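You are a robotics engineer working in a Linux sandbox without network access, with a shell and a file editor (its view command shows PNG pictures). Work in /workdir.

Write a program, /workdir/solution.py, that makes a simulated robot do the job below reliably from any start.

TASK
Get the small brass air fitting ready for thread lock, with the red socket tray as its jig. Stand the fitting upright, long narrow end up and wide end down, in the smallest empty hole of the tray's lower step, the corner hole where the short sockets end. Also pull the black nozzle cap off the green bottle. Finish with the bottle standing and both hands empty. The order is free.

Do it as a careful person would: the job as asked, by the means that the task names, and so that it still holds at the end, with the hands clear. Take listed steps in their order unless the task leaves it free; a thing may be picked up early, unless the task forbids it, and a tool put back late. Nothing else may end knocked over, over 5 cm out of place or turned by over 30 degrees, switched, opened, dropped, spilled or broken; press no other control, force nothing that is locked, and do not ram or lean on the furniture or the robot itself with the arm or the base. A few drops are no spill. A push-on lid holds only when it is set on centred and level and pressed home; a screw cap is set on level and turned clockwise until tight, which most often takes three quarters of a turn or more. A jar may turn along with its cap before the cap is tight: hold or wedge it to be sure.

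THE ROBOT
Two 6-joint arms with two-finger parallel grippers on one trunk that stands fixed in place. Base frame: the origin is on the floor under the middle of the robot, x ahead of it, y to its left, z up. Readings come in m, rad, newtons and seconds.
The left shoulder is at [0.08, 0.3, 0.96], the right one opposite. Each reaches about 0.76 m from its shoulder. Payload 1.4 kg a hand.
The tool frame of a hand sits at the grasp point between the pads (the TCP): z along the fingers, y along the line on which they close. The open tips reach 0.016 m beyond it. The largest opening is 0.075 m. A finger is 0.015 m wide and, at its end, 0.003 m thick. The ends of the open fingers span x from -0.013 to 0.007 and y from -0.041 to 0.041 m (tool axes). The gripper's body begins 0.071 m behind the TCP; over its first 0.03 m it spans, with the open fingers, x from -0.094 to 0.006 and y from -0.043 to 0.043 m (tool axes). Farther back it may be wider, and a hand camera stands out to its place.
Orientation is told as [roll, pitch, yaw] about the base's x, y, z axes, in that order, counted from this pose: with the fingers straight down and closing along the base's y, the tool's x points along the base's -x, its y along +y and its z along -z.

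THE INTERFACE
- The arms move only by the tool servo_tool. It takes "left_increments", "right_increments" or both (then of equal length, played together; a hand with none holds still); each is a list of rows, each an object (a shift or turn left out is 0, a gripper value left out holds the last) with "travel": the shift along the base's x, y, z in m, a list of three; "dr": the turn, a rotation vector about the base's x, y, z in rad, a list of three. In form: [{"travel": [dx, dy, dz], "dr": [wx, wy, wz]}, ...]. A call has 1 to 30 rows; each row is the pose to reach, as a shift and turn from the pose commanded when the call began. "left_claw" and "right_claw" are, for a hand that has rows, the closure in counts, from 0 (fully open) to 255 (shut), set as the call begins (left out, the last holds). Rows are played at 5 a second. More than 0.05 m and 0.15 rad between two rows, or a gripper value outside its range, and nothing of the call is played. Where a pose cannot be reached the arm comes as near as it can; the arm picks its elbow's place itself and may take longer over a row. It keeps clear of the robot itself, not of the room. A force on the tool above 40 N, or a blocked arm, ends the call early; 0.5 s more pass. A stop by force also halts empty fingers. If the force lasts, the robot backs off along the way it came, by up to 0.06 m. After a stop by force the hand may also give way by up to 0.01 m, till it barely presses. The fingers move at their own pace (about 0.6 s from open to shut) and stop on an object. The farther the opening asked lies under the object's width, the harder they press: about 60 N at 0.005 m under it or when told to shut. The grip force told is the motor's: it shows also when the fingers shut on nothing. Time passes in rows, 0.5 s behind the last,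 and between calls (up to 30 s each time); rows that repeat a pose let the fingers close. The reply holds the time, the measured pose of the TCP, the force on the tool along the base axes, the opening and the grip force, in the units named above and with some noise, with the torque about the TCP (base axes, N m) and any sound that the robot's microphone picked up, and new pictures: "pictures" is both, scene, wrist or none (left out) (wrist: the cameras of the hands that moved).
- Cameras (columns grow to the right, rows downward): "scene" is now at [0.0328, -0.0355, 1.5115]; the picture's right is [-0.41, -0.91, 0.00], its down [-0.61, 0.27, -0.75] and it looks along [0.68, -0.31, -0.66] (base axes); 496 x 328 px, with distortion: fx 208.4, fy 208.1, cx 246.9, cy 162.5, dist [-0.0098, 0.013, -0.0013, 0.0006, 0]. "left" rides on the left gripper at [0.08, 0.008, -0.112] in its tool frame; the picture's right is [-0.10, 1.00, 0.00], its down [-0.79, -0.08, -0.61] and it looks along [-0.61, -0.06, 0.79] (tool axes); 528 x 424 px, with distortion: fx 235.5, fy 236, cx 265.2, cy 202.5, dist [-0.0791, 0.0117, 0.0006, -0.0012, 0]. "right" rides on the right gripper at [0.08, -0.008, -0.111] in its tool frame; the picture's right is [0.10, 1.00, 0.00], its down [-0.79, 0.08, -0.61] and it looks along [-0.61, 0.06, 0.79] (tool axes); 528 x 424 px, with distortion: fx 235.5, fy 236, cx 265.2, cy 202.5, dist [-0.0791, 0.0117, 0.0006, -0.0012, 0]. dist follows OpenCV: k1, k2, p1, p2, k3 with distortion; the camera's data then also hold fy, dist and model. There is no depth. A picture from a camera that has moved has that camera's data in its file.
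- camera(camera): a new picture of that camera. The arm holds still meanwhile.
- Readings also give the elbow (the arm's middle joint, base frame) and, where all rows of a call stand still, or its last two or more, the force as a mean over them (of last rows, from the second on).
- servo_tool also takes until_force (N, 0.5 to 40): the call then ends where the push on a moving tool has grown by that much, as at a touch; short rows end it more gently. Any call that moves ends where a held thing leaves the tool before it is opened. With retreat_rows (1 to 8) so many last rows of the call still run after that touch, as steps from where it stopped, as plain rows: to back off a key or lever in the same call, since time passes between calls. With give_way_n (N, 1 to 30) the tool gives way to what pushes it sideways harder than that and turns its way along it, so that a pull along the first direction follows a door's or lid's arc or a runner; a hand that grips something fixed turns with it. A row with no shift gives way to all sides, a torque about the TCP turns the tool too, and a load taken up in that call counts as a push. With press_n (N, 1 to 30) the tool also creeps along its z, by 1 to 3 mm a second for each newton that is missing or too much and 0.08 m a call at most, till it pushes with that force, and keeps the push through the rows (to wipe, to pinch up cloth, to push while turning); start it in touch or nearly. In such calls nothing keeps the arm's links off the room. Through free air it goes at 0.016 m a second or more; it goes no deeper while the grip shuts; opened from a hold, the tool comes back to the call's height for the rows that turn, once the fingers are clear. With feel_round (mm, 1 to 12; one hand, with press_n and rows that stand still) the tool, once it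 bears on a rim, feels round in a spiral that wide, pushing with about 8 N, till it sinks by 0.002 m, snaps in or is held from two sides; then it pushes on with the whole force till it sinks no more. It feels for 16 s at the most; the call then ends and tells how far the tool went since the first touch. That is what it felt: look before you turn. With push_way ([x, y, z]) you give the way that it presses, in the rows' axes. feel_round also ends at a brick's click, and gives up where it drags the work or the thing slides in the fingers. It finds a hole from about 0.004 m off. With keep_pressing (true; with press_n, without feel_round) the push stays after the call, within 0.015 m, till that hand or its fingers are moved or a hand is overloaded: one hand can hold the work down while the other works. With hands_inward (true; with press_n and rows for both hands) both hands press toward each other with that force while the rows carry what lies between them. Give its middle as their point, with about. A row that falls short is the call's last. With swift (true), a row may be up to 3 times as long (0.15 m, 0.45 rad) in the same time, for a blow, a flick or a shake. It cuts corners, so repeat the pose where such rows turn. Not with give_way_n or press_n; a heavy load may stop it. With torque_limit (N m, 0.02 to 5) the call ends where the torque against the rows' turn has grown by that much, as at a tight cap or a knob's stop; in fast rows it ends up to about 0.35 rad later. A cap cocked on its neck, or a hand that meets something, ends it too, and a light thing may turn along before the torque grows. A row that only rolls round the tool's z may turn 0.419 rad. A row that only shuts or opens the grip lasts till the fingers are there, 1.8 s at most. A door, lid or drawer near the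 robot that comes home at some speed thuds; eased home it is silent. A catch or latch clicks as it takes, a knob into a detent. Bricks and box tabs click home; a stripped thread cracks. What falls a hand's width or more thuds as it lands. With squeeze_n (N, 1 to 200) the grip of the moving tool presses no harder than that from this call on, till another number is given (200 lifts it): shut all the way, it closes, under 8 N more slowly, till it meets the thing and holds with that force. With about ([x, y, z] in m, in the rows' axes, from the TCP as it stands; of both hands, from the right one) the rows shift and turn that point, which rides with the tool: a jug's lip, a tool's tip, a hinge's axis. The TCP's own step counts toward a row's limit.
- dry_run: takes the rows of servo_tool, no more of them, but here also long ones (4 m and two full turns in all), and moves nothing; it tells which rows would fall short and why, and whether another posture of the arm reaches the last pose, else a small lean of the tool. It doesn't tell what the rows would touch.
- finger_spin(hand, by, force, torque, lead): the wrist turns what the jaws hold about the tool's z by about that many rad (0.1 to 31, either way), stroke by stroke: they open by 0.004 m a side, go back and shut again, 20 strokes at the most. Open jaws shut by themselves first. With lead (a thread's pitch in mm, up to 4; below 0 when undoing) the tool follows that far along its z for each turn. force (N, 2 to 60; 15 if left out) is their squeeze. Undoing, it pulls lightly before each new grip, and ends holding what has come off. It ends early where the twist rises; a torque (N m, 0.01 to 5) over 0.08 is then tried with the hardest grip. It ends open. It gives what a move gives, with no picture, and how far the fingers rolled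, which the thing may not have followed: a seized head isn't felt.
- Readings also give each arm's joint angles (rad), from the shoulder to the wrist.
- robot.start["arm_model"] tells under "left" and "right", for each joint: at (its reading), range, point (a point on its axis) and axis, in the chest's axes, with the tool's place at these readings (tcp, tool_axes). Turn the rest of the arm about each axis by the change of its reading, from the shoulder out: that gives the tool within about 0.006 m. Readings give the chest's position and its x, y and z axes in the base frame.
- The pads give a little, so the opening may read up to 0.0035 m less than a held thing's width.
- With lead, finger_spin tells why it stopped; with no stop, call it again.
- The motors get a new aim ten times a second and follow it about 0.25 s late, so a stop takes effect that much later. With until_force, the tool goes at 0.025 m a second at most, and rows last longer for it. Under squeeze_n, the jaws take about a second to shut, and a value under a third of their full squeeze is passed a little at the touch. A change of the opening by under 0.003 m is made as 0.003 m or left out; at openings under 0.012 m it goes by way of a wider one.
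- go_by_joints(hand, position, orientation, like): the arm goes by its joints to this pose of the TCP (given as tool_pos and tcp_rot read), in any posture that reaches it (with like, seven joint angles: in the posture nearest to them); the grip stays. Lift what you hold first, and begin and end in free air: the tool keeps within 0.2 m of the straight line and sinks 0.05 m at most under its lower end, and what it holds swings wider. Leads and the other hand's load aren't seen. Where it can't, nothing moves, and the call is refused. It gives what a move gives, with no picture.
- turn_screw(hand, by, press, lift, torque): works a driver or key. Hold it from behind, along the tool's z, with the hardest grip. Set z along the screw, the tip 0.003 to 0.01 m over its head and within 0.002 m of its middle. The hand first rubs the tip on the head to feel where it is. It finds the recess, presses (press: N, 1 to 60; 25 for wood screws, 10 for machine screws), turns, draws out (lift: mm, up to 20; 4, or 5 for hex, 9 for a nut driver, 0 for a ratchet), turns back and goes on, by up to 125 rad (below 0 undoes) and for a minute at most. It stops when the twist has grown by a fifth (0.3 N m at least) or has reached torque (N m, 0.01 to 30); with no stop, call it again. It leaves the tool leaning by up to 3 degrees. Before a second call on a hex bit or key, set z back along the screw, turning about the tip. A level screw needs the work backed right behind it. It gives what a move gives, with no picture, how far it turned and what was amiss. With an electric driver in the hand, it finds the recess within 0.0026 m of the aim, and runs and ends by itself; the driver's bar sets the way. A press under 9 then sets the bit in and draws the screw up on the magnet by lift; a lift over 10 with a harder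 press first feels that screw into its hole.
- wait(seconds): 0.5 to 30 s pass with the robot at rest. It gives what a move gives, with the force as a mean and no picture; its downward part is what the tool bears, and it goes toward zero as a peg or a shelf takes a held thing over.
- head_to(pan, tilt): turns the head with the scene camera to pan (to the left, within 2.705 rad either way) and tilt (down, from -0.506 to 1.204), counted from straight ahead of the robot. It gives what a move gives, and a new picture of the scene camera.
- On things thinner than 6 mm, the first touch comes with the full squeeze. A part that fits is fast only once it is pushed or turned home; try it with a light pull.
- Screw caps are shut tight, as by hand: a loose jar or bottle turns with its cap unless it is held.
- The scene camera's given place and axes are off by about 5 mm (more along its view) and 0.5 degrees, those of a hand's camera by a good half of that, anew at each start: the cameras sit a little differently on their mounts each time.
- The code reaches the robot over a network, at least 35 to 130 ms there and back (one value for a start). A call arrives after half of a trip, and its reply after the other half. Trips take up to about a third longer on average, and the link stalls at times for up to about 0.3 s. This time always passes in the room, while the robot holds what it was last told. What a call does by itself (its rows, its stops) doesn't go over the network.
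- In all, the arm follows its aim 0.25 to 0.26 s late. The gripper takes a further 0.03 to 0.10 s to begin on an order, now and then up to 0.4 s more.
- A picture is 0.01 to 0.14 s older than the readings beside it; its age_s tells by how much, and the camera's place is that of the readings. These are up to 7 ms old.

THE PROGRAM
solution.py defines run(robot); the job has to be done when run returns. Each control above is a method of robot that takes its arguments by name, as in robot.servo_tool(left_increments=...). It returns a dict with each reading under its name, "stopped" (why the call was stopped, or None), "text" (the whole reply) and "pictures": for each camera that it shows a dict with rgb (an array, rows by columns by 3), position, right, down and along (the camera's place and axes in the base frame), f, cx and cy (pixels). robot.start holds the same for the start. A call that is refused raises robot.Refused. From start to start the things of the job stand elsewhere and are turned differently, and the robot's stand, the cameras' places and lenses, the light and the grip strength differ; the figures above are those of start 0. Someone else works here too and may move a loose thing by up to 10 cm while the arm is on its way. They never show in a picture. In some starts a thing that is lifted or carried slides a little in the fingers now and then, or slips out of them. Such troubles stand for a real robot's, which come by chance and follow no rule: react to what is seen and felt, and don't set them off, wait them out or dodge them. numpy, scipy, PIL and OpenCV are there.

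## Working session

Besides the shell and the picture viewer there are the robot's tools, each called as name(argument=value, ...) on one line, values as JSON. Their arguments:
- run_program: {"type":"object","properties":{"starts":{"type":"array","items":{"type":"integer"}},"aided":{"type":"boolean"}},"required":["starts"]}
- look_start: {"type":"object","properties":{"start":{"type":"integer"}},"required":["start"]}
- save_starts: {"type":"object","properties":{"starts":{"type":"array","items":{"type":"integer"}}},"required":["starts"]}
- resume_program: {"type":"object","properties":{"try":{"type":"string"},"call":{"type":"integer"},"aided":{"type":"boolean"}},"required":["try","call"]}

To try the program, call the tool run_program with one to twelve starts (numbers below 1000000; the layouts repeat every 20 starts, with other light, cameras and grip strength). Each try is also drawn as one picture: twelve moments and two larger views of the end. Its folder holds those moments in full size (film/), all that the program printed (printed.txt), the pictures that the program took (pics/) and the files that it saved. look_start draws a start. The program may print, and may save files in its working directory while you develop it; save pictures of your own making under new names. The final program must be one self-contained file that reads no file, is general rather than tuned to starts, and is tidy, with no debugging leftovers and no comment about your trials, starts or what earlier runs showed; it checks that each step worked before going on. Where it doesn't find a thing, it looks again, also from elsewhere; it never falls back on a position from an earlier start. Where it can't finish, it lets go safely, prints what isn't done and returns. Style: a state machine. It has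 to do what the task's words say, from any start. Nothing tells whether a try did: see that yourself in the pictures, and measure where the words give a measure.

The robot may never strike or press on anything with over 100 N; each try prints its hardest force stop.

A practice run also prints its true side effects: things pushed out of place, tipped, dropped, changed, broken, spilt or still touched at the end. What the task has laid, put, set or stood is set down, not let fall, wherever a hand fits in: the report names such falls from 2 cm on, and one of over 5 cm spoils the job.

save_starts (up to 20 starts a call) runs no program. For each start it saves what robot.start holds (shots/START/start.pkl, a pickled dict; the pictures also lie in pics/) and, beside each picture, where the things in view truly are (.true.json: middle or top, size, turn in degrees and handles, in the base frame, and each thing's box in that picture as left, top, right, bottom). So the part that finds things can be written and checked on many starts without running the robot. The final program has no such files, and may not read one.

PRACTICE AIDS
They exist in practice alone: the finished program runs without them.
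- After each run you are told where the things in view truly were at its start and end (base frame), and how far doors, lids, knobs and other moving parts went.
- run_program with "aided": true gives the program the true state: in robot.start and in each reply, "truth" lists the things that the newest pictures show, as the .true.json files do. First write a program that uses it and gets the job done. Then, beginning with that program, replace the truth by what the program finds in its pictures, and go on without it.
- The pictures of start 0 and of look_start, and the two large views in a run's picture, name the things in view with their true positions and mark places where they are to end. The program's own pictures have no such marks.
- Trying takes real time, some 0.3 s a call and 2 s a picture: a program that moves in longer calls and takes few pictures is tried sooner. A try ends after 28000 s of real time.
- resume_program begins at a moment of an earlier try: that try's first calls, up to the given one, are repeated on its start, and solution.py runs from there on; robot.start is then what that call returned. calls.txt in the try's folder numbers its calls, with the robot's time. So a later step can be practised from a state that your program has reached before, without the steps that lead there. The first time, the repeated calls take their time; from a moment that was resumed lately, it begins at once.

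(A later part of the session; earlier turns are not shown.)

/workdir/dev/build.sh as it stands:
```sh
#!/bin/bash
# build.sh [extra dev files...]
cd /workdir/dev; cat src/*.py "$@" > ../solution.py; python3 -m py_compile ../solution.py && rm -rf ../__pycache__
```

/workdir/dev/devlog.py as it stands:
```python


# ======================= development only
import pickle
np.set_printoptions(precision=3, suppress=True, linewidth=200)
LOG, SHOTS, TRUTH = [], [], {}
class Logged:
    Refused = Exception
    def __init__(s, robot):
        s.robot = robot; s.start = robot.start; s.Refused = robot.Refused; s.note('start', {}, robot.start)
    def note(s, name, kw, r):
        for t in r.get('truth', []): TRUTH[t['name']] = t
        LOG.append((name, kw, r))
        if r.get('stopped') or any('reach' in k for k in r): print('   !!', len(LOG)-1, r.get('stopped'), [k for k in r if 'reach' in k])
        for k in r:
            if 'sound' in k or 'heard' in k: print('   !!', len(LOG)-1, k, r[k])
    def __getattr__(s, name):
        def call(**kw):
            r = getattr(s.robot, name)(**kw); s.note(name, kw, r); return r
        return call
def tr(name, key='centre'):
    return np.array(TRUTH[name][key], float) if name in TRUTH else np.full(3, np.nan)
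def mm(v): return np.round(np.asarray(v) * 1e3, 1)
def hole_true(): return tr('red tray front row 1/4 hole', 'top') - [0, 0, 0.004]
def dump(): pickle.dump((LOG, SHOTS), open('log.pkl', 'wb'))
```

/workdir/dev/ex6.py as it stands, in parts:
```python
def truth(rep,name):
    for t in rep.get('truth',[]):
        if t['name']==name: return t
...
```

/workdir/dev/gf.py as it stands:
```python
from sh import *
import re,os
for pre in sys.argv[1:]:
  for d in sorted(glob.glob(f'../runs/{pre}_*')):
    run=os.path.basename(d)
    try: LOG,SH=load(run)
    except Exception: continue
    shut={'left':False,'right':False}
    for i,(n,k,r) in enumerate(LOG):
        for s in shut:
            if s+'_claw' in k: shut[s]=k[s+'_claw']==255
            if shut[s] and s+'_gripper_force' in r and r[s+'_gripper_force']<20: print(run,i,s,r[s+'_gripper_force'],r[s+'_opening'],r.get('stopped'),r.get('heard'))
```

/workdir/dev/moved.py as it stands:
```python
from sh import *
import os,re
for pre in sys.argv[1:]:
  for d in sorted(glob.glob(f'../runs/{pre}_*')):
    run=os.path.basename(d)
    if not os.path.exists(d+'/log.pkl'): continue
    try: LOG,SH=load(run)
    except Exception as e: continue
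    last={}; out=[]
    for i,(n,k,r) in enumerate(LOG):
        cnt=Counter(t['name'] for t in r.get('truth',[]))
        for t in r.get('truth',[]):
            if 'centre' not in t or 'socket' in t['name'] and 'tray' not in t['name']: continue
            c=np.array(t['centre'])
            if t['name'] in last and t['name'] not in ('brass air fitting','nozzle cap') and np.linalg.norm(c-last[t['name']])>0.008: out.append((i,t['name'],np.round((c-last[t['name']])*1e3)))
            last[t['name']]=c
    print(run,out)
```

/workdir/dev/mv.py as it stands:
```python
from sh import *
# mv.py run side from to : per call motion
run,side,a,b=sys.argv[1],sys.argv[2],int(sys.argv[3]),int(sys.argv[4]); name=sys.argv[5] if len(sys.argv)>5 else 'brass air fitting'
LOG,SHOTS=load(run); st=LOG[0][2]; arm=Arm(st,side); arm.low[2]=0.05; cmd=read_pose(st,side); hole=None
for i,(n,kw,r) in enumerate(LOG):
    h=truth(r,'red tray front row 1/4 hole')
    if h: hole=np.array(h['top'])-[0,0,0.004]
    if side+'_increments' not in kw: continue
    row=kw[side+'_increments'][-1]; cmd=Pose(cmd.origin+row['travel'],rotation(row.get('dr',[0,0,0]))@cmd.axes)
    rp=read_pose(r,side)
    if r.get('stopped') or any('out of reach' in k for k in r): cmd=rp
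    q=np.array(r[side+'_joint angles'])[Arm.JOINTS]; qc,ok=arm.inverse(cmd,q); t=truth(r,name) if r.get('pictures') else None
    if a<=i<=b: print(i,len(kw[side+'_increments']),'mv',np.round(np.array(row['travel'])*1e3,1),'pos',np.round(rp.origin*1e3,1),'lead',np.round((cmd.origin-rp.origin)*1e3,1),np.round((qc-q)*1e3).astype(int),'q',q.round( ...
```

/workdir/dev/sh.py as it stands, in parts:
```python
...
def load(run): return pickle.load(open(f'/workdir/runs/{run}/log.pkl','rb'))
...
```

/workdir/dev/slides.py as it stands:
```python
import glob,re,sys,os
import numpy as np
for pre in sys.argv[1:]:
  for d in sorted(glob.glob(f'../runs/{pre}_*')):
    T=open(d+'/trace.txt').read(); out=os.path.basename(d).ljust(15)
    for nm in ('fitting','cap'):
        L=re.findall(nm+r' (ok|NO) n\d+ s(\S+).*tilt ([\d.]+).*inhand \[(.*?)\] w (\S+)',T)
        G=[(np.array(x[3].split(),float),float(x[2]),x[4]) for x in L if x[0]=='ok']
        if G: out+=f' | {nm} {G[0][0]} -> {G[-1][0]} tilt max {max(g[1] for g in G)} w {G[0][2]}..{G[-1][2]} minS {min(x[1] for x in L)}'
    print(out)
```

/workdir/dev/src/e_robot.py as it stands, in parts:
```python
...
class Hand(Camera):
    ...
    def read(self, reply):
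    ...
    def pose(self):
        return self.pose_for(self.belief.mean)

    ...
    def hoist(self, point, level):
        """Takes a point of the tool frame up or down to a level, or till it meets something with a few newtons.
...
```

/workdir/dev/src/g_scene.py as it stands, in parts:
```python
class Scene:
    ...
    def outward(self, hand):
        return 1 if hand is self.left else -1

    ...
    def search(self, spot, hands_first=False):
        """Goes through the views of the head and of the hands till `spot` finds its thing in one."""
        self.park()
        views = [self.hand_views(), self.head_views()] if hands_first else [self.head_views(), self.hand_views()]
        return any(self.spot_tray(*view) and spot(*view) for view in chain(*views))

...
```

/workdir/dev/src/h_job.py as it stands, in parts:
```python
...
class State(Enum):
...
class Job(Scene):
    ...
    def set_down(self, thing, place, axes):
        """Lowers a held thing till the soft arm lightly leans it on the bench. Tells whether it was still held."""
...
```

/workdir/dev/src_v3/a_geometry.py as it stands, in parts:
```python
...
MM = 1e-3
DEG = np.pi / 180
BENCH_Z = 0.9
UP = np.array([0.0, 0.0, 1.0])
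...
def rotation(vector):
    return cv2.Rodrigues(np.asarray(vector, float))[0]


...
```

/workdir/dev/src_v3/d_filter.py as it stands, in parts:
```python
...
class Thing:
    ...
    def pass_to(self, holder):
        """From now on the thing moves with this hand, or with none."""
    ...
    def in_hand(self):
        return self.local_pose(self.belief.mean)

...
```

run_program(starts=[50010,61131,72254,83375,94496,105517,216638,327759,438866,549972,651087,762193], aided=true)

```text
start 50010: the program ran to its end; ended at 170 s after 127 calls; force stops 0; side effects: none; picture: runs/020_start50010/film.png
truly, at the start (base frame, m): brass air fitting middle [0.509, -0.212, 0.913], turned 173.0 degrees; red tray front row 1/4 hole top [0.587, -0.176, 0.904], turned -105.0 degrees; thread lock bottle middle [0.519, 0.108, 0.975], turned -169.0 degrees; nozzle cap middle [0.519, 0.108, 1.039], turned -169.0 degrees; tester hex middle [0.453, -0.788, 0.95], turned to 0.0 degrees (shut 0.0, open 60.0); red peak pointer middle [0.498, -0.767, 0.946], turned to 0.0 degrees (shut 0.0, open 62.0); grease brush middle [0.441, 0.672, 0.903], turned -82.0 degrees
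truly, at the end (base frame, m): red tray front row 1/4 hole top [0.587, -0.176, 0.904], turned -105.0 degrees; thread lock bottle middle [0.517, 0.109, 0.975], turned -169.0 degrees; grease brush middle [0.441, 0.672, 0.903], turned -82.0 degrees; tester hex middle [0.453, -0.788, 0.95], turned to 0.0 degrees (shut 0.0, open 60.0); red peak pointer middle [0.498, -0.767, 0.946], turned to 0.0 degrees (shut 0.0, open 62.0); hand ratchet middle [0.55, 0.718, 0.91], turned -90.0 degrees; nozzle cap middle [0.534, 0.25, 0.925], turned -142.0 degrees; battery pack middle [0.68, 0.599, 0.921], turned 97.0 degrees; cordless ratchet trigger middle [0.68, 0.69, 0.946], slid to -0.0 (shut 0.0, open 0.004)
truly, parts that move: tester hex turns from 0 (shut) to 60 (open) degrees: 0 at the start, 0 to 0 on the way, 0 at the end; red peak pointer turns from 0 (shut) to 62 (open) degrees: 0 at the start, 0 to 0 on the way, 0 at the end; cordless ratchet trigger slides from 0 (shut) to 4 (open) mm: -0 at the start, -0 to -0 on the way, -0 at the end
FINDf REACf GRIPf CARRf INSEf RELEf CHECf FINDb LOOKb PLANh HOLDb NIP_c PULLc SET_d RELEb CHECb | Done.

start 61131: the program ran to its end; ended at 181 s after 133 calls; force stops 0; side effects: none; picture: runs/020_start61131/film.png
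truly, at the start (base frame, m): brass air fitting middle [0.536, -0.206, 0.913], turned 138.0 degrees; red tray front row 1/4 hole top [0.637, -0.076, 0.904], turned -105.0 degrees; thread lock bottle middle [0.497, 0.274, 0.975], turned -2.0 degrees; nozzle cap middle [0.497, 0.274, 1.039], turned -2.0 degrees; short socket middle [0.643, -0.056, 0.917], turned -111.0 degrees; short socket middle [0.691, 0.104, 0.918], turned -103.0 degrees; short socket middle [0.649, -0.036, 0.917], turned -131.0 degrees; short socket middle [0.683, 0.076, 0.918], turned -105.0 degrees; short socket middle [0.675, 0.05, 0.918], turned -109.0 degrees; short socket middle [0.654, -0.016, 0.917], turned -107.0 degrees
truly, at the end (base frame, m): red tray front row 1/4 hole top [0.637, -0.076, 0.904], turned -105.0 degrees; thread lock bottle middle [0.496, 0.277, 0.975], turned -1.0 degrees; tester hex middle [0.503, -0.688, 0.95], turned to 0.0 degrees (shut 0.0, open 60.0); red peak pointer middle [0.548, -0.667, 0.946], turned to 0.0 degrees (shut 0.0, open 62.0); nozzle cap middle [0.603, 0.394, 0.925], turned 56.0 degrees
truly, parts that move: tester hex turns from 0 (shut) to 60 (open) degrees: 0 at the start, 0 to 0 on the way, 0 at the end; red peak pointer turns from 0 (shut) to 62 (open) degrees: 0 at the start, 0 to 0 on the way, 0 at the end
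FINDf REACf GRIPf CARRf INSEf RELEf CHECf FINDb LOOKb PLANh HOLDb NIP_c PULLc SET_d RELEb CHECb | Done.

start 72254: the program ran to its end; ended at 188 s after 142 calls; force stops 0; side effects: none; picture: runs/020_start72254/film.png
truly, at the start (base frame, m): brass air fitting middle [0.49, -0.328, 0.913], turned -85.0 degrees; red tray front row 1/4 hole top [0.637, -0.176, 0.904], turned -105.0 degrees; thread lock bottle middle [0.539, 0.058, 0.975], turned 2.0 degrees; nozzle cap middle [0.539, 0.058, 1.039], turned 2.0 degrees; short socket middle [0.643, -0.156, 0.917], turned -111.0 degrees; short socket middle [0.649, -0.136, 0.917], turned -131.0 degrees; short socket middle [0.654, -0.116, 0.917], turned -107.0 degrees; short socket middle [0.66, -0.095, 0.917], turned -139.0 degrees; short socket middle [0.668, -0.074, 0.918], turned -35.0 degrees; large drive adapter middle [0.743, -0.224, 0.922], turned -62.0 degrees; short socket middle [0.675, -0.05, 0.918], turned -109.0 degrees
truly, at the end (base frame, m): red tray front row 1/4 hole top [0.637, -0.176, 0.904], turned -105.0 degrees; thread lock bottle middle [0.536, 0.059, 0.975], turned 2.0 degrees; grease brush middle [0.491, 0.672, 0.903], turned -82.0 degrees; tester hex middle [0.503, -0.788, 0.95], turned to 0.0 degrees (shut 0.0, open 60.0); red peak pointer middle [0.548, -0.767, 0.946], turned to 0.0 degrees (shut 0.0, open 62.0); hand ratchet middle [0.6, 0.718, 0.91], turned -90.0 degrees; nozzle cap middle [0.568, 0.196, 0.925], turned 33.0 degrees
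truly, parts that move: tester hex turns from 0 (shut) to 60 (open) degrees: 0 at the start, 0 to 0 on the way, 0 at the end; red peak pointer turns from 0 (shut) to 62 (open) degrees: 0 at the start, 0 to 0 on the way, 0 at the end
FINDf REACf GRIPf CARRf INSEf RELEf CHECf FINDb LOOKb PLANh HOLDb NIP_c PULLc SET_d RELEb CHECb | Done.

start 83375: the program ran to its end; ended at 189 s after 139 calls; force stops 0; side effects: none; picture: runs/020_start83375/film.png
truly, at the start (base frame, m): brass air fitting middle [0.48, -0.322, 0.913], turned 84.0 degrees; red tray front row 1/4 hole top [0.587, -0.176, 0.904], turned -105.0 degrees; thread lock bottle middle [0.43, -0.038, 0.975], turned 14.0 degrees; nozzle cap middle [0.43, -0.038, 1.039], turned 14.0 degrees; tester hex middle [0.453, -0.788, 0.95], turned to 0.0 degrees (shut 0.0, open 60.0); red peak pointer middle [0.498, -0.767, 0.946], turned to 0.0 degrees (shut 0.0, open 62.0); grease brush middle [0.441, 0.672, 0.903], turned -82.0 degrees
truly, at the end (base frame, m): brass air fitting middle [0.586, -0.176, 0.917], turned 91.0 degrees; red tray front row 1/4 hole top [0.587, -0.176, 0.904], turned -105.0 degrees; thread lock bottle middle [0.428, -0.04, 0.975], turned 13.0 degrees; grease brush middle [0.441, 0.672, 0.903], turned -82.0 degrees; tester hex middle [0.453, -0.788, 0.95], turned to 0.0 degrees (shut 0.0, open 60.0); red peak pointer middle [0.498, -0.767, 0.946], turned to 0.0 degrees (shut 0.0, open 62.0); hand ratchet middle [0.55, 0.718, 0.91], turned -90.0 degrees; nozzle cap middle [0.437, -0.176, 0.925], turned -28.0 degrees; battery pack middle [0.68, 0.599, 0.921], turned 97.0 degrees; cordless ratchet trigger middle [0.68, 0.69, 0.946], slid to -0.0 (shut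 0.0, open 0.004)
truly, parts that move: tester hex turns from 0 (shut) to 60 (open) degrees: 0 at the start, 0 to 0 on the way, 0 at the end; red peak pointer turns from 0 (shut) to 62 (open) degrees: 0 at the start, 0 to 0 on the way, 0 at the end; cordless ratchet trigger slides from 0 (shut) to 4 (open) mm: -0 at the start, -0 to -0 on the way, -0 at the end
FINDf REACf GRIPf CARRf INSEf RELEf CHECf FINDb LOOKb PLANh HOLDb NIP_c PULLc SET_d RELEb CHECb | Done.

start 94496: the program ran to its end; ended at 202 s after 145 calls; force stops 0; side effects: none; picture: runs/020_start94496/film.png
truly, at the start (base frame, m): brass air fitting middle [0.533, -0.285, 0.913], turned -22.0 degrees; red tray front row 1/4 hole top [0.637, -0.126, 0.904], turned -105.0 degrees; thread lock bottle middle [0.423, 0.143, 0.975], turned -65.0 degrees; nozzle cap middle [0.423, 0.143, 1.039], turned -65.0 degrees; short socket middle [0.643, -0.106, 0.917], turned -111.0 degrees; short socket middle [0.649, -0.086, 0.917], turned -131.0 degrees; short socket middle [0.654, -0.066, 0.917], turned -107.0 degrees; short socket middle [0.66, -0.045, 0.917], turned -139.0 degrees
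truly, at the end (base frame, m): brass air fitting middle [0.636, -0.127, 0.917], turned -18.0 degrees; red tray front row 1/4 hole top [0.637, -0.126, 0.904], turned -105.0 degrees; thread lock bottle middle [0.415, 0.143, 0.975], turned -82.0 degrees; tester hex middle [0.503, -0.738, 0.95], turned to 0.0 degrees (shut 0.0, open 60.0); grease brush middle [0.491, 0.722, 0.903], turned -82.0 degrees; red peak pointer middle [0.548, -0.717, 0.946], turned to 0.0 degrees (shut 0.0, open 62.0); nozzle cap middle [0.572, 0.246, 0.925], turned -50.0 degrees; hand ratchet middle [0.6, 0.768, 0.91], turned -90.0 degrees
truly, parts that move: tester hex turns from 0 (shut) to 60 (open) degrees: 0 at the start, 0 to 0 on the way, 0 at the end; red peak pointer turns from 0 (shut) to 62 (open) degrees: 0 at the start, 0 to 0 on the way, 0 at the end
FINDf REACf GRIPf CARRf INSEf RELEf CHECf FINDb LOOKb PLANh HOLDb NIP_c PULLc SET_d RELEb CHECb | Done.

start 105517: the program ran to its end; ended at 172 s after 132 calls; force stops 0; side effects: none; picture: runs/020_start105517/film.png
truly, at the start (base frame, m): brass air fitting middle [0.512, -0.294, 0.913], turned 139.0 degrees; red tray front row 1/4 hole top [0.637, -0.226, 0.904], turned -105.0 degrees; thread lock bottle middle [0.481, 0.048, 0.975], turned 8.0 degrees; nozzle cap middle [0.481, 0.048, 1.039], turned 8.0 degrees; short socket middle [0.643, -0.206, 0.917], turned -111.0 degrees; short socket middle [0.649, -0.186, 0.917], turned -131.0 degrees; grease brush middle [0.491, 0.622, 0.903], turned -82.0 degrees; short socket middle [0.654, -0.166, 0.917], turned -107.0 degrees; short socket middle [0.66, -0.145, 0.917], turned -139.0 degrees; short socket middle [0.668, -0.124, 0.918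], turned -35.0 degrees; short socket middle [0.675, -0.1, 0.918], turned -109.0 degrees; short socket middle [0.683, -0.074, 0.918], turned -105.0 degrees; large drive adapter middle [0.743, -0.274, 0.922], turned -62.0 degrees
truly, at the end (base frame, m): red tray front row 1/4 hole top [0.637, -0.226, 0.904], turned -105.0 degrees; thread lock bottle middle [0.479, 0.046, 0.975], turned 8.0 degrees; grease brush middle [0.491, 0.622, 0.903], turned -82.0 degrees; hand ratchet middle [0.6, 0.668, 0.91], turned -90.0 degrees; tester hex middle [0.503, -0.838, 0.95], turned to 0.0 degrees (shut 0.0, open 60.0); red peak pointer middle [0.548, -0.817, 0.946], turned to 0.0 degrees (shut 0.0, open 62.0)
truly, parts that move: tester hex turns from 0 (shut) to 60 (open) degrees: 0 at the start, 0 to 0 on the way, 0 at the end; red peak pointer turns from 0 (shut) to 62 (open) degrees: 0 at the start, 0 to 0 on the way, 0 at the end
FINDf REACf GRIPf CARRf INSEf RELEf CHECf FINDb LOOKb PLANh HOLDb NIP_c PULLc SET_d RELEb CHECb | Done.

start 216638: the program ran to its end; ended at 175 s after 131 calls; force stops 0; side effects: none; picture: runs/020_start216638/film.png
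truly, at the start (base frame, m): brass air fitting middle [0.477, -0.269, 0.913], turned -41.0 degrees; red tray front row 1/4 hole top [0.587, -0.076, 0.904], turned -105.0 degrees; thread lock bottle middle [0.51, 0.229, 0.975], turned 86.0 degrees; nozzle cap middle [0.51, 0.229, 1.039], turned 86.0 degrees; tester hex middle [0.453, -0.688, 0.95], turned to 0.0 degrees (shut 0.0, open 60.0); red peak pointer middle [0.498, -0.667, 0.946], turned to 0.0 degrees (shut 0.0, open 62.0); grease brush middle [0.441, 0.772, 0.903], turned -82.0 degrees
truly, at the end (base frame, m): red tray front row 1/4 hole top [0.587, -0.076, 0.904], turned -105.0 degrees; thread lock bottle middle [0.506, 0.23, 0.975], turned 84.0 degrees; tester hex middle [0.453, -0.688, 0.95], turned to 0.0 degrees (shut 0.0, open 60.0); red peak pointer middle [0.498, -0.667, 0.946], turned to 0.0 degrees (shut 0.0, open 62.0); nozzle cap middle [0.543, 0.368, 0.925], turned 144.0 degrees; hand ratchet middle [0.55, 0.818, 0.91], turned -90.0 degrees
truly, parts that move: tester hex turns from 0 (shut) to 60 (open) degrees: 0 at the start, 0 to 0 on the way, 0 at the end; red peak pointer turns from 0 (shut) to 62 (open) degrees: 0 at the start, 0 to 0 on the way, 0 at the end
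FINDf REACf GRIPf CARRf INSEf RELEf CHECf FINDb LOOKb PLANh HOLDb NIP_c PULLc SET_d RELEb CHECb | Done.

start 327759: the program ran to its end; ended at 185 s after 131 calls; force stops 0; side effects: none; picture: runs/020_start327759/film.png
truly, at the start (base frame, m): brass air fitting middle [0.509, -0.253, 0.913], turned -86.0 degrees; red tray front row 1/4 hole top [0.637, -0.126, 0.904], turned -105.0 degrees; thread lock bottle middle [0.553, 0.221, 0.975], turned 53.0 degrees; nozzle cap middle [0.553, 0.221, 1.039], turned 53.0 degrees; short socket middle [0.643, -0.106, 0.917], turned -111.0 degrees; short socket middle [0.649, -0.086, 0.917], turned -131.0 degrees; short socket middle [0.654, -0.066, 0.917], turned -107.0 degrees; short socket middle [0.66, -0.045, 0.917], turned -139.0 degrees
truly, at the end (base frame, m): red tray front row 1/4 hole top [0.637, -0.126, 0.904], turned -105.0 degrees; thread lock bottle middle [0.549, 0.223, 0.975], turned 69.0 degrees; tester hex middle [0.503, -0.738, 0.95], turned to 0.0 degrees (shut 0.0, open 60.0); grease brush middle [0.491, 0.722, 0.903], turned -82.0 degrees; red peak pointer middle [0.548, -0.717, 0.946], turned to 0.0 degrees (shut 0.0, open 62.0); nozzle cap middle [0.596, 0.355, 0.925], turned 144.0 degrees; hand ratchet middle [0.6, 0.768, 0.91], turned -90.0 degrees
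truly, parts that move: tester hex turns from 0 (shut) to 60 (open) degrees: 0 at the start, 0 to 0 on the way, 0 at the end; red peak pointer turns from 0 (shut) to 62 (open) degrees: 0 at the start, 0 to 0 on the way, 0 at the end
FINDf REACf GRIPf CARRf INSEf RELEf CHECf FINDb LOOKb PLANh HOLDb NIP_c PULLc SET_d RELEb CHECb | Done.

start 438866: the program ran to its end; ended at 176 s after 129 calls; force stops 0; side effects: none; picture: runs/020_start438866/film.png
truly, at the start (base frame, m): brass air fitting middle [0.429, -0.33, 0.913], turned 138.0 degrees; red tray front row 1/4 hole top [0.637, -0.176, 0.904], turned -105.0 degrees; thread lock bottle middle [0.569, -0.071, 0.975], turned 103.0 degrees; tester hex middle [0.503, -0.788, 0.95], turned to 0.0 degrees (shut 0.0, open 60.0); red peak pointer middle [0.548, -0.767, 0.946], turned to 0.0 degrees (shut 0.0, open 62.0)
truly, at the end (base frame, m): brass air fitting middle [0.636, -0.176, 0.917], turned 159.0 degrees; red tray front row 1/4 hole top [0.637, -0.176, 0.904], turned -105.0 degrees; thread lock bottle middle [0.568, -0.072, 0.975], turned 89.0 degrees; grease brush middle [0.491, 0.672, 0.903], turned -82.0 degrees; tester hex middle [0.503, -0.788, 0.95], turned to 0.0 degrees (shut 0.0, open 60.0); red peak pointer middle [0.548, -0.767, 0.946], turned to 0.0 degrees (shut 0.0, open 62.0); hand ratchet middle [0.6, 0.718, 0.91], turned -90.0 degrees; nozzle cap middle [0.484, -0.186, 0.925], turned 60.0 degrees
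truly, parts that move: tester hex turns from 0 (shut) to 60 (open) degrees: 0 at the start, 0 to 0 on the way, 0 at the end; red peak pointer turns from 0 (shut) to 62 (open) degrees: 0 at the start, 0 to 0 on the way, 0 at the end
FINDf REACf GRIPf CARRf INSEf RELEf CHECf FINDb LOOKb PLANh HOLDb NIP_c PULLc SET_d RELEb CHECb | Done.

start 549972: the program ran to its end; ended at 187 s after 134 calls; force stops 0; side effects: none; picture: runs/020_start549972/film.png
truly, at the start (base frame, m): brass air fitting middle [0.586, -0.166, 0.913], turned -64.0 degrees; red tray front row 1/4 hole top [0.687, -0.126, 0.904], turned -105.0 degrees; thread lock bottle middle [0.514, 0.14, 0.975], turned 99.0 degrees; nozzle cap middle [0.514, 0.14, 1.039], turned 99.0 degrees; short socket middle [0.693, -0.106, 0.917], turned -111.0 degrees; short socket middle [0.699, -0.086, 0.917], turned -131.0 degrees
truly, at the end (base frame, m): red tray front row 1/4 hole top [0.687, -0.126, 0.904], turned -105.0 degrees; thread lock bottle middle [0.511, 0.141, 0.975], turned 94.0 degrees; tester hex middle [0.553, -0.738, 0.95], turned to 0.0 degrees (shut 0.0, open 60.0); grease brush middle [0.541, 0.722, 0.903], turned -82.0 degrees; red peak pointer middle [0.598, -0.717, 0.946], turned to 0.0 degrees (shut 0.0, open 62.0)
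truly, parts that move: tester hex turns from 0 (shut) to 60 (open) degrees: 0 at the start, 0 to 0 on the way, 0 at the end; red peak pointer turns from 0 (shut) to 62 (open) degrees: 0 at the start, 0 to 0 on the way, 0 at the end
FINDf REACf GRIPf CARRf INSEf RELEf CHECf FINDb LOOKb PLANh HOLDb NIP_c PULLc SET_d RELEb CHECb | Done.

start 651087: the program ran to its end; ended at 174 s after 128 calls; force stops 0; side effects: none; picture: runs/020_start651087/film.png
truly, at the start (base frame, m): brass air fitting middle [0.537, -0.047, 0.913], turned -104.0 degrees; red tray front row 1/4 hole top [0.587, 0.024, 0.904], turned -105.0 degrees; thread lock bottle middle [0.524, 0.161, 0.975], turned -89.0 degrees; nozzle cap middle [0.524, 0.161, 1.039], turned -89.0 degrees; tester hex middle [0.453, -0.588, 0.95], turned to 0.0 degrees (shut 0.0, open 60.0); red peak pointer middle [0.498, -0.567, 0.946], turned to 0.0 degrees (shut 0.0, open 62.0); short socket middle [0.641, 0.204, 0.918], turned -103.0 degrees; short socket middle [0.633, 0.176, 0.918], turned -105.0 degrees; short socket middle [0.625, 0.15, 0.918], turned -109.0 degrees; short socket middle [0.618, 0.126, 0.918], turned -35.0 degrees; short socket middle [0.61, 0.105, 0.917], turned -139.0 degrees; short socket middle [0.604, 0.084, 0.917], turned -107.0 degrees; socket tray middle [0.654, 0.182, 0.919], turned -105.0 degrees; short socket middle [0.599, 0.064, 0.917], turned -131.0 degrees; deep socket middle [0.678, 0.185, 0.935], turned -113.0 degrees; deep socket middle [0.669, 0.158, 0.935], turned -85.0 degrees
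truly, at the end (base frame, m): brass air fitting middle [0.586, 0.023, 0.917], turned -121.0 degrees; red tray front row 1/4 hole top [0.587, 0.024, 0.904], turned -105.0 degrees; thread lock bottle middle [0.521, 0.163, 0.975], turned -94.0 degrees; tester hex middle [0.453, -0.588, 0.95], turned to 0.0 degrees (shut 0.0, open 60.0); red peak pointer middle [0.498, -0.567, 0.946], turned to 0.0 degrees (shut 0.0, open 62.0); nozzle cap middle [0.498, 0.314, 0.925], turned -18.0 degrees
truly, parts that move: tester hex turns from 0 (shut) to 60 (open) degrees: 0 at the start, 0 to 0 on the way, 0 at the end; red peak pointer turns from 0 (shut) to 62 (open) degrees: 0 at the start, 0 to 0 on the way, 0 at the end
FINDf REACf GRIPf CARRf INSEf RELEf CHECf FINDb LOOKb PLANh HOLDb NIP_c PULLc SET_d RELEb CHECb | Done.

start 762193: the program ran to its end; ended at 174 s after 131 calls; force stops 0; side effects: none; picture: runs/020_start762193/film.png
truly, at the start (base frame, m): brass air fitting middle [0.563, -0.274, 0.913], turned -125.0 degrees; red tray front row 1/4 hole top [0.687, -0.176, 0.904], turned -105.0 degrees; thread lock bottle middle [0.547, 0.112, 0.975], turned -178.0 degrees; nozzle cap middle [0.547, 0.112, 1.039], turned -178.0 degrees; short socket middle [0.693, -0.156, 0.917], turned -111.0 degrees; short socket middle [0.699, -0.136, 0.917], turned -131.0 degrees; grease brush middle [0.541, 0.672, 0.903], turned -82.0 degrees; short socket middle [0.704, -0.116, 0.917], turned -107.0 degrees
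truly, at the end (base frame, m): red tray front row 1/4 hole top [0.687, -0.176, 0.904], turned -105.0 degrees; thread lock bottle middle [0.545, 0.115, 0.975], turned -178.0 degrees; grease brush middle [0.541, 0.672, 0.903], turned -82.0 degrees; tester hex middle [0.553, -0.788, 0.95], turned to 0.0 degrees (shut 0.0, open 60.0); red peak pointer middle [0.598, -0.767, 0.946], turned to 0.0 degrees (shut 0.0, open 62.0); hand ratchet middle [0.65, 0.718, 0.91], turned -90.0 degrees
truly, parts that move: tester hex turns from 0 (shut) to 60 (open) degrees: 0 at the start, 0 to 0 on the way, 0 at the end; red peak pointer turns from 0 (shut) to 62 (open) degrees: 0 at the start, 0 to 0 on the way, 0 at the end
FINDf REACf GRIPf CARRf INSEf RELEf CHECf FINDb LOOKb PLANh HOLDb NIP_c PULLc SET_d RELEb CHECb | Done.
```

```bash
cd /workdir/dev; python3 summ.py 020 | cut -c1-220; python3 gf.py 020; python3 slides.py 020 | cut -c1-230; python3 moved.py 020 | grep -v '\[\]' | cut -c1-200; grep -h "hoist to -1.5" ../runs/020_*/trace.txt
```

```text
105517 37deg tries [3.7] err [ 0.3 -0.1 -0.3] | fit [-1.  0. 13.] t0 bottle moved 3 cap z 0.925 t0 pop+14 True w
216638 37deg tries [3.2] err [ 0.6  0.2 -0.8] | fit [ 0.  0. 13.] t0 bottle moved 4 cap z 0.925 t0 pop+11 True w
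327759 42deg tries [3.9] err [ 0.5  0.6 -0.1] | fit [-1. -1. 13.] t0 bottle moved 4 cap z 0.925 t0 pop+11 True w
438866 39deg tries [5.0] err [ 0.7 -0.  -0.6] | fit [-1.  0. 13.] t0 bottle moved 1 cap z 0.925 t0 pop+7 True w
50010  35deg tries [1.5] err [ 1.7  0.8 -0.4] | fit [-1. -1. 13.] t0 bottle moved 2 cap z 0.925 t0 pop+3 True w
549972 53deg tries [4.4] err [ 1.6  0.6 -1.1] | fit [-1. -1. 13.] t0 bottle moved 3 cap z 0.925 t0 pop+12 True w
61131  45deg tries [4.2] err [0.9 0.7 0. ] | fit [-2.  0. 13.] t0 bottle moved 3 cap z 0.925 t0 pop+4 True w
         !! 96 heard snap
651087 48deg tries [3.0] err [ 0.3  0.2 -0.8] | fit [-1. -1. 13.] t0 bottle moved 4 cap z 0.925 t0 pop+12 True w
72254  38deg tries [3.1] err  | fit [-1. -1. 13.] t0 bottle moved 3 cap z 0.925 t0 pop+10 True w
762193 48deg tries [4.5] err [ 0.7  0.5 -1. ] | fit [-2. -1. 13.] t0 bottle moved 4 cap z 0.925 t0 pop+6 True w
83375  35deg tries [3.5] err [ 0.7 -0.2 -0. ] | fit [-1.  0. 13.] t0 bottle moved 3 cap z 0.925 t0 pop+12 True w
94496  41deg tries [3.4] err  | fit [-1. -1. 13.] t0 bottle moved 8 cap z 0.925 t0 pop+12 True w
020_start651087 102 left 0.1 0.0069 None pop
020_start105517 | fitting [-1.1 -0.1  9.7] -> [-0.8  0.   9.4] tilt max 0.8 w 9.0..9.0 minS 0.82 | cap [-2.   0.3  9.1] -> [-2.6  0.3  9.2] tilt max 1.4 w 5.7..5.7 minS 0.72
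020_start216638 | fitting [-0.5 -0.1 10.3] -> [-0.2 -0.  10. ] tilt max 1.3 w 9.0..9.0 minS 0.82 | cap [-0.5 -1.7  7. ] -> [-0.6 -1.6  7.3] tilt max 0.8 w 5.8..5.8 minS 0.79
020_start327759 | fitting [-0.7  0.2 10.9] -> [-0.2 -0.   9.9] tilt max 1.1 w 9.1..9.1 minS 0.55 | cap [1.6 1.1 6.7] -> [1.9 1.1 6.3] tilt max 1.6 w 5.5..5.5 minS 0.94
020_start438866 | fitting [-1.5 -0.1 11.2] -> [-1.5 -0.2 11.3] tilt max 0.8 w 8.9..8.6 minS 0.76 | cap [-0.   0.1  7.8] -> [0.2 0.2 7.7] tilt max 1.2 w 5.3..5.3 minS 0.62
020_start50010  | fitting [-1.7 -0.2 10. ] -> [-1.7 -0.1 10.4] tilt max 1.4 w 8.7..8.7 minS 0.50 | cap [ 1.  -0.4  8.3] -> [ 1.2 -0.5  8.5] tilt max 1.1 w 5.3..5.3 minS 0.75
020_start549972 | fitting [-0.1  0.2 11.2] -> [ 0.7 -0.  11.7] tilt max 2.5 w 8.6..8.6 minS 0.63 | cap [1.2 1.  6.8] -> [-0.   0.9  6.5] tilt max 4.8 w 5.4..5.4 minS 0.80
020_start61131  | fitting [-1.3 -0.3 10.4] -> [-0.8 -0.1 10.6] tilt max 1.8 w 8.8..8.8 minS 0.80 | cap [0.4 1.6 8. ] -> [0.7 1.8 7.7] tilt max 1.3 w 5.5..5.5 minS 0.84
020_start651087 | fitting [-0.4  0.2 10.1] -> [-0.1  0.2 10.8] tilt max 2.9 w 9.1..9.0 minS 0.59 | cap [ 9.4  0.9 12.3] -> [14.1  0.9 14.7] tilt max 3.5 w 3.8..3.8 minS 0.57
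020_start72254  | fitting [-0.9  0.  10. ] -> [-0.9  0.3  9.9] tilt max 1.3 w 8.9..8.9 minS 0.42 | cap [-0.4  1.2  9. ] -> [-0.6  1.2  9.4] tilt max 1.0 w 5.3..5.3 minS 0.69
020_start762193 | fitting [-1.6  0.1 11.7] -> [-0.8 -0.1 12. ] tilt max 2.4 w 8.9..8.9 minS 0.78 | cap [-2.   0.5  7.6] -> [-2.   0.6  7.8] tilt max 0.6 w 5.6..5.6 minS 0.84
020_start83375  | fitting [-0.8  0.  10.1] -> [-0.6 -0.2  9.8] tilt max 1.2 w 9.1..9.1 minS 0.63 | cap [0.4 0.7 6.8] -> [0.9 0.7 5.8] tilt max 0.9 w 5.7..5.7 minS 0.58
020_start94496  | fitting [-0.5  0.1  9.7] -> [-0.6  0.2  9.5] tilt max 0.8 w 8.4..8.4 minS 0.42 | cap [-0.7 -0.3  6.7] -> [-0.6 -0.3  6.8] tilt max 0.8 w 5.6..5.6 minS 0.89
  104-118 hoist to -1.5 from 20.9 got -0.3 drift [7.3 3.6] lead 0.037
  109-117 hoist to -1.5 from 18.6 got -0.6 drift [3.1 0.7] lead 0.022
  113-117 hoist to -1.5 from 21.8 got -0.7 drift [-1.4  0.7] lead 0.016
  100-115 hoist to -1.5 from 17.9 got -0.1 drift [13.4  3.1] lead 0.039
  110-113 hoist to -1.5 from 18.7 got -0.5 drift [-2.4 -0.7] lead 0.010
  110-120 hoist to -1.5 from 25.6 got -0.6 drift [-1.1 -0.9] lead 0.029
  109-119 hoist to -1.5 from 22.1 got 0.4 drift [2.6 0.8] lead 0.038
  111-114 hoist to -1.5 from 15.2 got -0.6 drift [-1.   0.2] lead 0.017
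  124-128 hoist to -1.5 from 20.4 got -1.2 drift [-1.3 -0.4] lead 0.015
  107-117 hoist to -1.5 from 16.7 got -0.5 drift [ 3.9 -1.6] lead 0.026
  108-125 hoist to -1.5 from 17.8 got -0.3 drift [15.1  5.8] lead 0.037
  125-131 hoist to -1.5 from 22.5 got -0.5 drift [-1.3  0.3] lead 0.018
```

```bash
cd /workdir/dev; grep -n -A12 "PULL_CAP" ../runs/020_start61131/trace.txt | cut -c1-160; python3 mv.py 020_start61131 left 88 102 "nozzle cap" | cut -c1-200; python3 mv.py 020_start651087 left 99 108 "nozzle cap" | cut -c1-200; python3 sh.py cap 60 60 3 4 c 020_start651087:105,107,109 020_start61131:100 2>&1 | tail -1
```

```text
66:PULL_CAP call 91 t 122.6 cpu 10
67-   !! 95 heard pop
68-   !! 96 heard snap
69-   !! 100 heard pop
70-  103 l tray ok n112 s0.64 u1.1 b0.0
71-  103 nozzle True w 5.5
72-SET_CAP_DOWN call 104 t 135.2 cpu 10
73-  106 l tray ok n116 s0.76 u1.6 b0.1
74-  106 l cap ok n61 s0.84 u1.2 b0.1 est [-49.5 465.4 187.7] tilt 1.3/0 err [-4.5 -3.6  1.7] inhand [0.4 1.6 8. ] w 5.5
75-  108 l tray ok n44 s0.79 u1.0 b0.1
76-  108 l cap ok n72 s0.97 u1.8 b0.0 est [-43.9 467.6  47.1] tilt 0.4/2 err [-4.9 -2.4  1.1] inhand [0.7 1.8 7.7] w 5.5
77-  109-119 hoist to -1.5 from 22.1 got 0.4 drift [2.6 0.8] lead 0.038
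78-RELEASE_BOTTLE call 123 t 160.9 cpu 11
88 1 mv [0.  1.  0.7] pos [ 489.8  280.7 1056.9] lead [ 2.6 -0.1 -2.4] [  4   3   8 -19   8   4] q [-0.18  0.31  1.3   1.08  0.75 -0.96] F [-3.2, -0.4, -2.2] w 0.0231 
89 1 mv [0.1 0.2 0.8] pos [ 491.4  280.8 1058. ] lead [ 1.1  0.1 -2.6] [  3   2   7 -10   6   2] q  F [2.5, 1.0, 2.5] w 0.0231 
90 5 mv [0. 0. 0.] pos [ 491.4  280.7 1057.8] lead [ 1.1  0.2 -2.4] [  3   2   7 -10   4   2] q  F [0.1, 0.1, 0.3] w 0.0063 
92 1 mv [0. 0. 4.] pos [ 491.6  280.8 1057.9] lead [0.9 0.1 1.5] [  3   5 -13   7   2   0] q  F [-6.4, -1.6, -4.4] w 0.0061 
94 1 mv [-0.2 -0.1  4. ] pos [ 492.   281.7 1057.9] lead [ 0.3 -0.9  5.5] [  3   2 -23  15  -3   0] q  F [-5.3, -2.2, -7.0] w 0.0061 
96 1 mv [-0.6 -1.   4. ] pos [ 490.9  281.9 1058.9] lead [ 0.8 -2.1  8.5] [  3  -1 -27  13  -9   3] q  F [-4.4, -2.9, -7.5] w 0.0057 
98 1 mv [ 0.5 -1.2  4. ] pos [ 491.1  281.4 1058.9] lead [ 1.1 -2.8 12.5] [  3  -8 -28   8 -13   5] q  F [-4.4, -1.9, -8.2] w 0.0055 
99 1 mv [ 0.3 -0.7  4. ] pos [ 491.8  281.2 1059.2] lead [ 0.7 -3.3 16.2] [  3 -16 -28   3 -16   8] q  F [-5.9, -1.7, -9.1] w 0.0055 
100 1 mv [-0.4 -0.5  4. ] pos [ 492.6  281.  1069.5] lead [-0.5 -3.6  9.9] [  3 -11 -10  -1 -20   4] q  F [0.0, -0.2, -1.9] w 0.0055 
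101 6 mv [-0.7  3.3 44.4] pos [ 489.6  280.7 1124.3] lead [ 1.8  0.  -0.5] [ -3  17 -23  15 -12  -5] q  F [-5.0, -3.0, -4.1] w 0.0055 
99 1 mv [-0.1 -0.2  4. ] pos [ 516.9  164.5 1059.1] lead [ 1.1 -2.8 18.6] [  4 -19 -25  -2  -7   3] q [ 0.15  0.31  1.33  0.77  1.06 -0.44] F [-6.4, 0.4, -10.1] w 0.0054 
100 1 mv [ 0.  -0.5  4. ] pos [ 516.1  165.1 1059.4] lead [ 1.9 -3.9 22.3] [  3 -22 -30  -8 -13   4] q  F [-4.5, 0.2, -9.5] w 0.0054 
101 1 mv [ 0.8 -1.1  4. ] pos [ 515.6  165.3 1059.6] lead [ 3.2 -5.2 26.1] [  3 -26 -29 -23 -16   6] q  F [-6.3, 0.3, -9.9] w 0.0054 
102 1 mv [ 1.3 -1.3  4. ] pos [ 519.6  163.7 1077.3] lead [ 0.5 -4.9 12.4] [  5 -17  -3 -23 -14   6] q  F [0.5, 0.8, -1.1] w 0.0069 
103 5 mv [-3.2  5.2 34.3] pos [ 516.2  164.4 1126. ] lead [ 0.7 -0.4 -2. ] [-2 10 -7  5 -7 -4] q  F [-5.8, -0.9, -3.3] w 0.0038 
105 1 mv [0. 0. 0.] pos [ 516.3  164.5 1126.1] lead [ 0.6 -0.5 -2.1] [ 0 10 -7  5 -7 -4] q  F [-4.6, -1.1, -4.1] w 0.0038 (array([-65., 139., 193.]), 1)
106 4 mv [-31.6  38.8   0. ] pos [ 487.5  202.5 1121.2] lead [-2.2  0.3  2.8] [ -4 -11   9  -4  -9  -5] q  F [4.6, 0.1, 3.7] w 0.0038 
107 11 mv [  3.6 109.2 -17.8] pos [ 489.4  311.1 1104.6] lead [-0.4  0.8  1.6] [  2  -8   8 -10  10   6] q  F [3.3, 0.4, 2.5] w 0.0038 
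108 1 mv [0. 0. 0.] pos [ 489.4  311.1 1104.5] lead [-0.4  0.8  1.7] [  2  -8   8 -10  10   8] q [-0.03  0.01  1.56  0.67  1.58  0.07] F [3.7, 0.4, 1.8] w 0.0038 (array([-94., 286., 168.]), 0)
KeyError: 107
```

```bash
cd /workdir/dev; cat > devturn.py <<'EOF'

class TestJob(DevJob):
    def find_fitting(s): return State.FIND_BOTTLE
    def plan_hands(s):
        s.FETCHING_COST = -10 if s.visits[State.PLAN_HANDS] == 1 else 2.5
        return super().plan_hands()
    def fetch_bottle(s):
        hand, bottle = s.holder, s.bottle
        place = bottle.pose.origin + np.array([-0.05, 0.05, 0])
        bottle.pass_to(hand); hand.hoist(bottle.in_hand.origin, BENCH_Z + 10 * MM)
        turn = s.outward(hand) * 42 * DEG
        s.set_down(bottle, place, rotation(turn * UP) @ hand.pose.axes); s.hold_azimuth += turn
        return State.RELEASE_BOTTLE
DevJob = TestJob
EOF
./build.sh devlog.py devjob.py devturn.py
```

```text
(no output)
```

run_program(starts=[9,14], aided=true)

```text
start 9: the program ran to its end; ended at 195 s after 139 calls; force stops 0; side effects: none; picture: runs/021_start9/film.png
truly, at the start (base frame, m): brass air fitting middle [0.531, -0.257, 0.913], turned 174.0 degrees; red tray front row 1/4 hole top [0.587, -0.176, 0.904], turned -105.0 degrees; thread lock bottle middle [0.491, 0.02, 0.975], turned 10.0 degrees; nozzle cap middle [0.491, 0.02, 1.039], turned 10.0 degrees; tester hex middle [0.453, -0.788, 0.95], turned to 0.0 degrees (shut 0.0, open 60.0); red peak pointer middle [0.498, -0.767, 0.946], turned to 0.0 degrees (shut 0.0, open 62.0); grease brush middle [0.441, 0.672, 0.903], turned -82.0 degrees
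truly, at the end (base frame, m): brass air fitting middle [0.531, -0.257, 0.913], turned 174.0 degrees; red tray front row 1/4 hole top [0.587, -0.176, 0.904], turned -105.0 degrees; thread lock bottle middle [0.449, 0.064, 0.975], turned 67.0 degrees; grease brush middle [0.441, 0.672, 0.903], turned -82.0 degrees; tester hex middle [0.453, -0.788, 0.95], turned to 0.0 degrees (shut 0.0, open 60.0); red peak pointer middle [0.498, -0.767, 0.946], turned to 0.0 degrees (shut 0.0, open 62.0); hand ratchet middle [0.55, 0.718, 0.91], turned -90.0 degrees; battery pack middle [0.68, 0.599, 0.921], turned 97.0 degrees; hand ratchet drive square middle [0.55, 0.81, 0.921], turned to -0.0 degrees (shut 0.0, open 360.0); nozzle cap middle [0.529, 0.188, 0.925], turned 122.0 degrees
truly, parts that move: tester hex turns from 0 (shut) to 60 (open) degrees: 0 at the start, 0 to 0 on the way, 0 at the end; red peak pointer turns from 0 (shut) to 62 (open) degrees: 0 at the start, 0 to 0 on the way, 0 at the end; cordless ratchet trigger slides from 0 (shut) to 4 (open) mm: -0 at the start, -0 to -0 on the way, -0 at the end; hand ratchet drive square turns from 0 (shut) to 360 (open) degrees: -0 at the start, -0 to -0 on the way, -0 at the end
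FINDb LOOKb PLANh HOLDb RELEb FINDb LOOKb PLANh HOLDb NIP_c PULLc SET_d RELEb CHECb | Not done: the fitting does not stand in the hole.

start 14: the program ran to its end; ended at 194 s after 131 calls; force stops 0; side effects: none; picture: runs/021_start14/film.png
truly, at the start (base frame, m): brass air fitting middle [0.49, -0.328, 0.913], turned -85.0 degrees; red tray front row 1/4 hole top [0.637, -0.176, 0.904], turned -105.0 degrees; thread lock bottle middle [0.539, 0.058, 0.975], turned 2.0 degrees; nozzle cap middle [0.539, 0.058, 1.039], turned 2.0 degrees; short socket middle [0.643, -0.156, 0.917], turned -111.0 degrees; short socket middle [0.649, -0.136, 0.917], turned -131.0 degrees; short socket middle [0.654, -0.116, 0.917], turned -107.0 degrees; short socket middle [0.66, -0.095, 0.917], turned -139.0 degrees; short socket middle [0.668, -0.074, 0.918], turned -35.0 degrees; large drive adapter middle [0.743, -0.224, 0.922], turned -62.0 degrees; short socket middle [0.675, -0.05, 0.918], turned -109.0 degrees
truly, at the end (base frame, m): brass air fitting middle [0.49, -0.328, 0.913], turned -85.0 degrees; red tray front row 1/4 hole top [0.637, -0.176, 0.904], turned -105.0 degrees; thread lock bottle middle [0.495, 0.112, 0.975], turned -40.0 degrees; grease brush middle [0.491, 0.672, 0.903], turned -82.0 degrees; tester hex middle [0.503, -0.788, 0.95], turned to 0.0 degrees (shut 0.0, open 60.0); red peak pointer middle [0.548, -0.767, 0.946], turned to 0.0 degrees (shut 0.0, open 62.0); hand ratchet middle [0.6, 0.718, 0.91], turned -90.0 degrees; nozzle cap middle [0.585, 0.235, 0.925], turned 40.0 degrees
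truly, parts that move: tester hex turns from 0 (shut) to 60 (open) degrees: 0 at the start, 0 to 0 on the way, 0 at the end; red peak pointer turns from 0 (shut) to 62 (open) degrees: 0 at the start, 0 to 0 on the way, 0 at the end
FINDb LOOKb PLANh HOLDb RELEb FINDb LOOKb PLANh HOLDb NIP_c PULLc SET_d RELEb CHECb | Not done: the fitting does not stand in the hole.
```

```bash
cd /workdir/dev; cat > moved2.py <<'EOF'
from sh import *
import os,re
n=0
for d in sorted(glob.glob('../runs/0*_start*')):
    run=os.path.basename(d)
    if int(run[:3])<11 or not os.path.exists(d+'/trace.txt'): continue
    T=open(d+'/trace.txt').read(); m=re.search(r'CARRY_FITTING call (\d+)',T)
    if not m: continue
    LOG,SH=load(run); P=[truth(r,'brass air fitting') for _,_,r in LOG[:int(m[1])-4]]; P=np.array([p['centre'] for p in P if p])
    if len(P):
        n+=1
        if np.ptp(P[:,:2],axis=0).max()>0.004: print(run,P[0],P[-1])
print(n)
EOF
python3 moved2.py
```

```text
65
```

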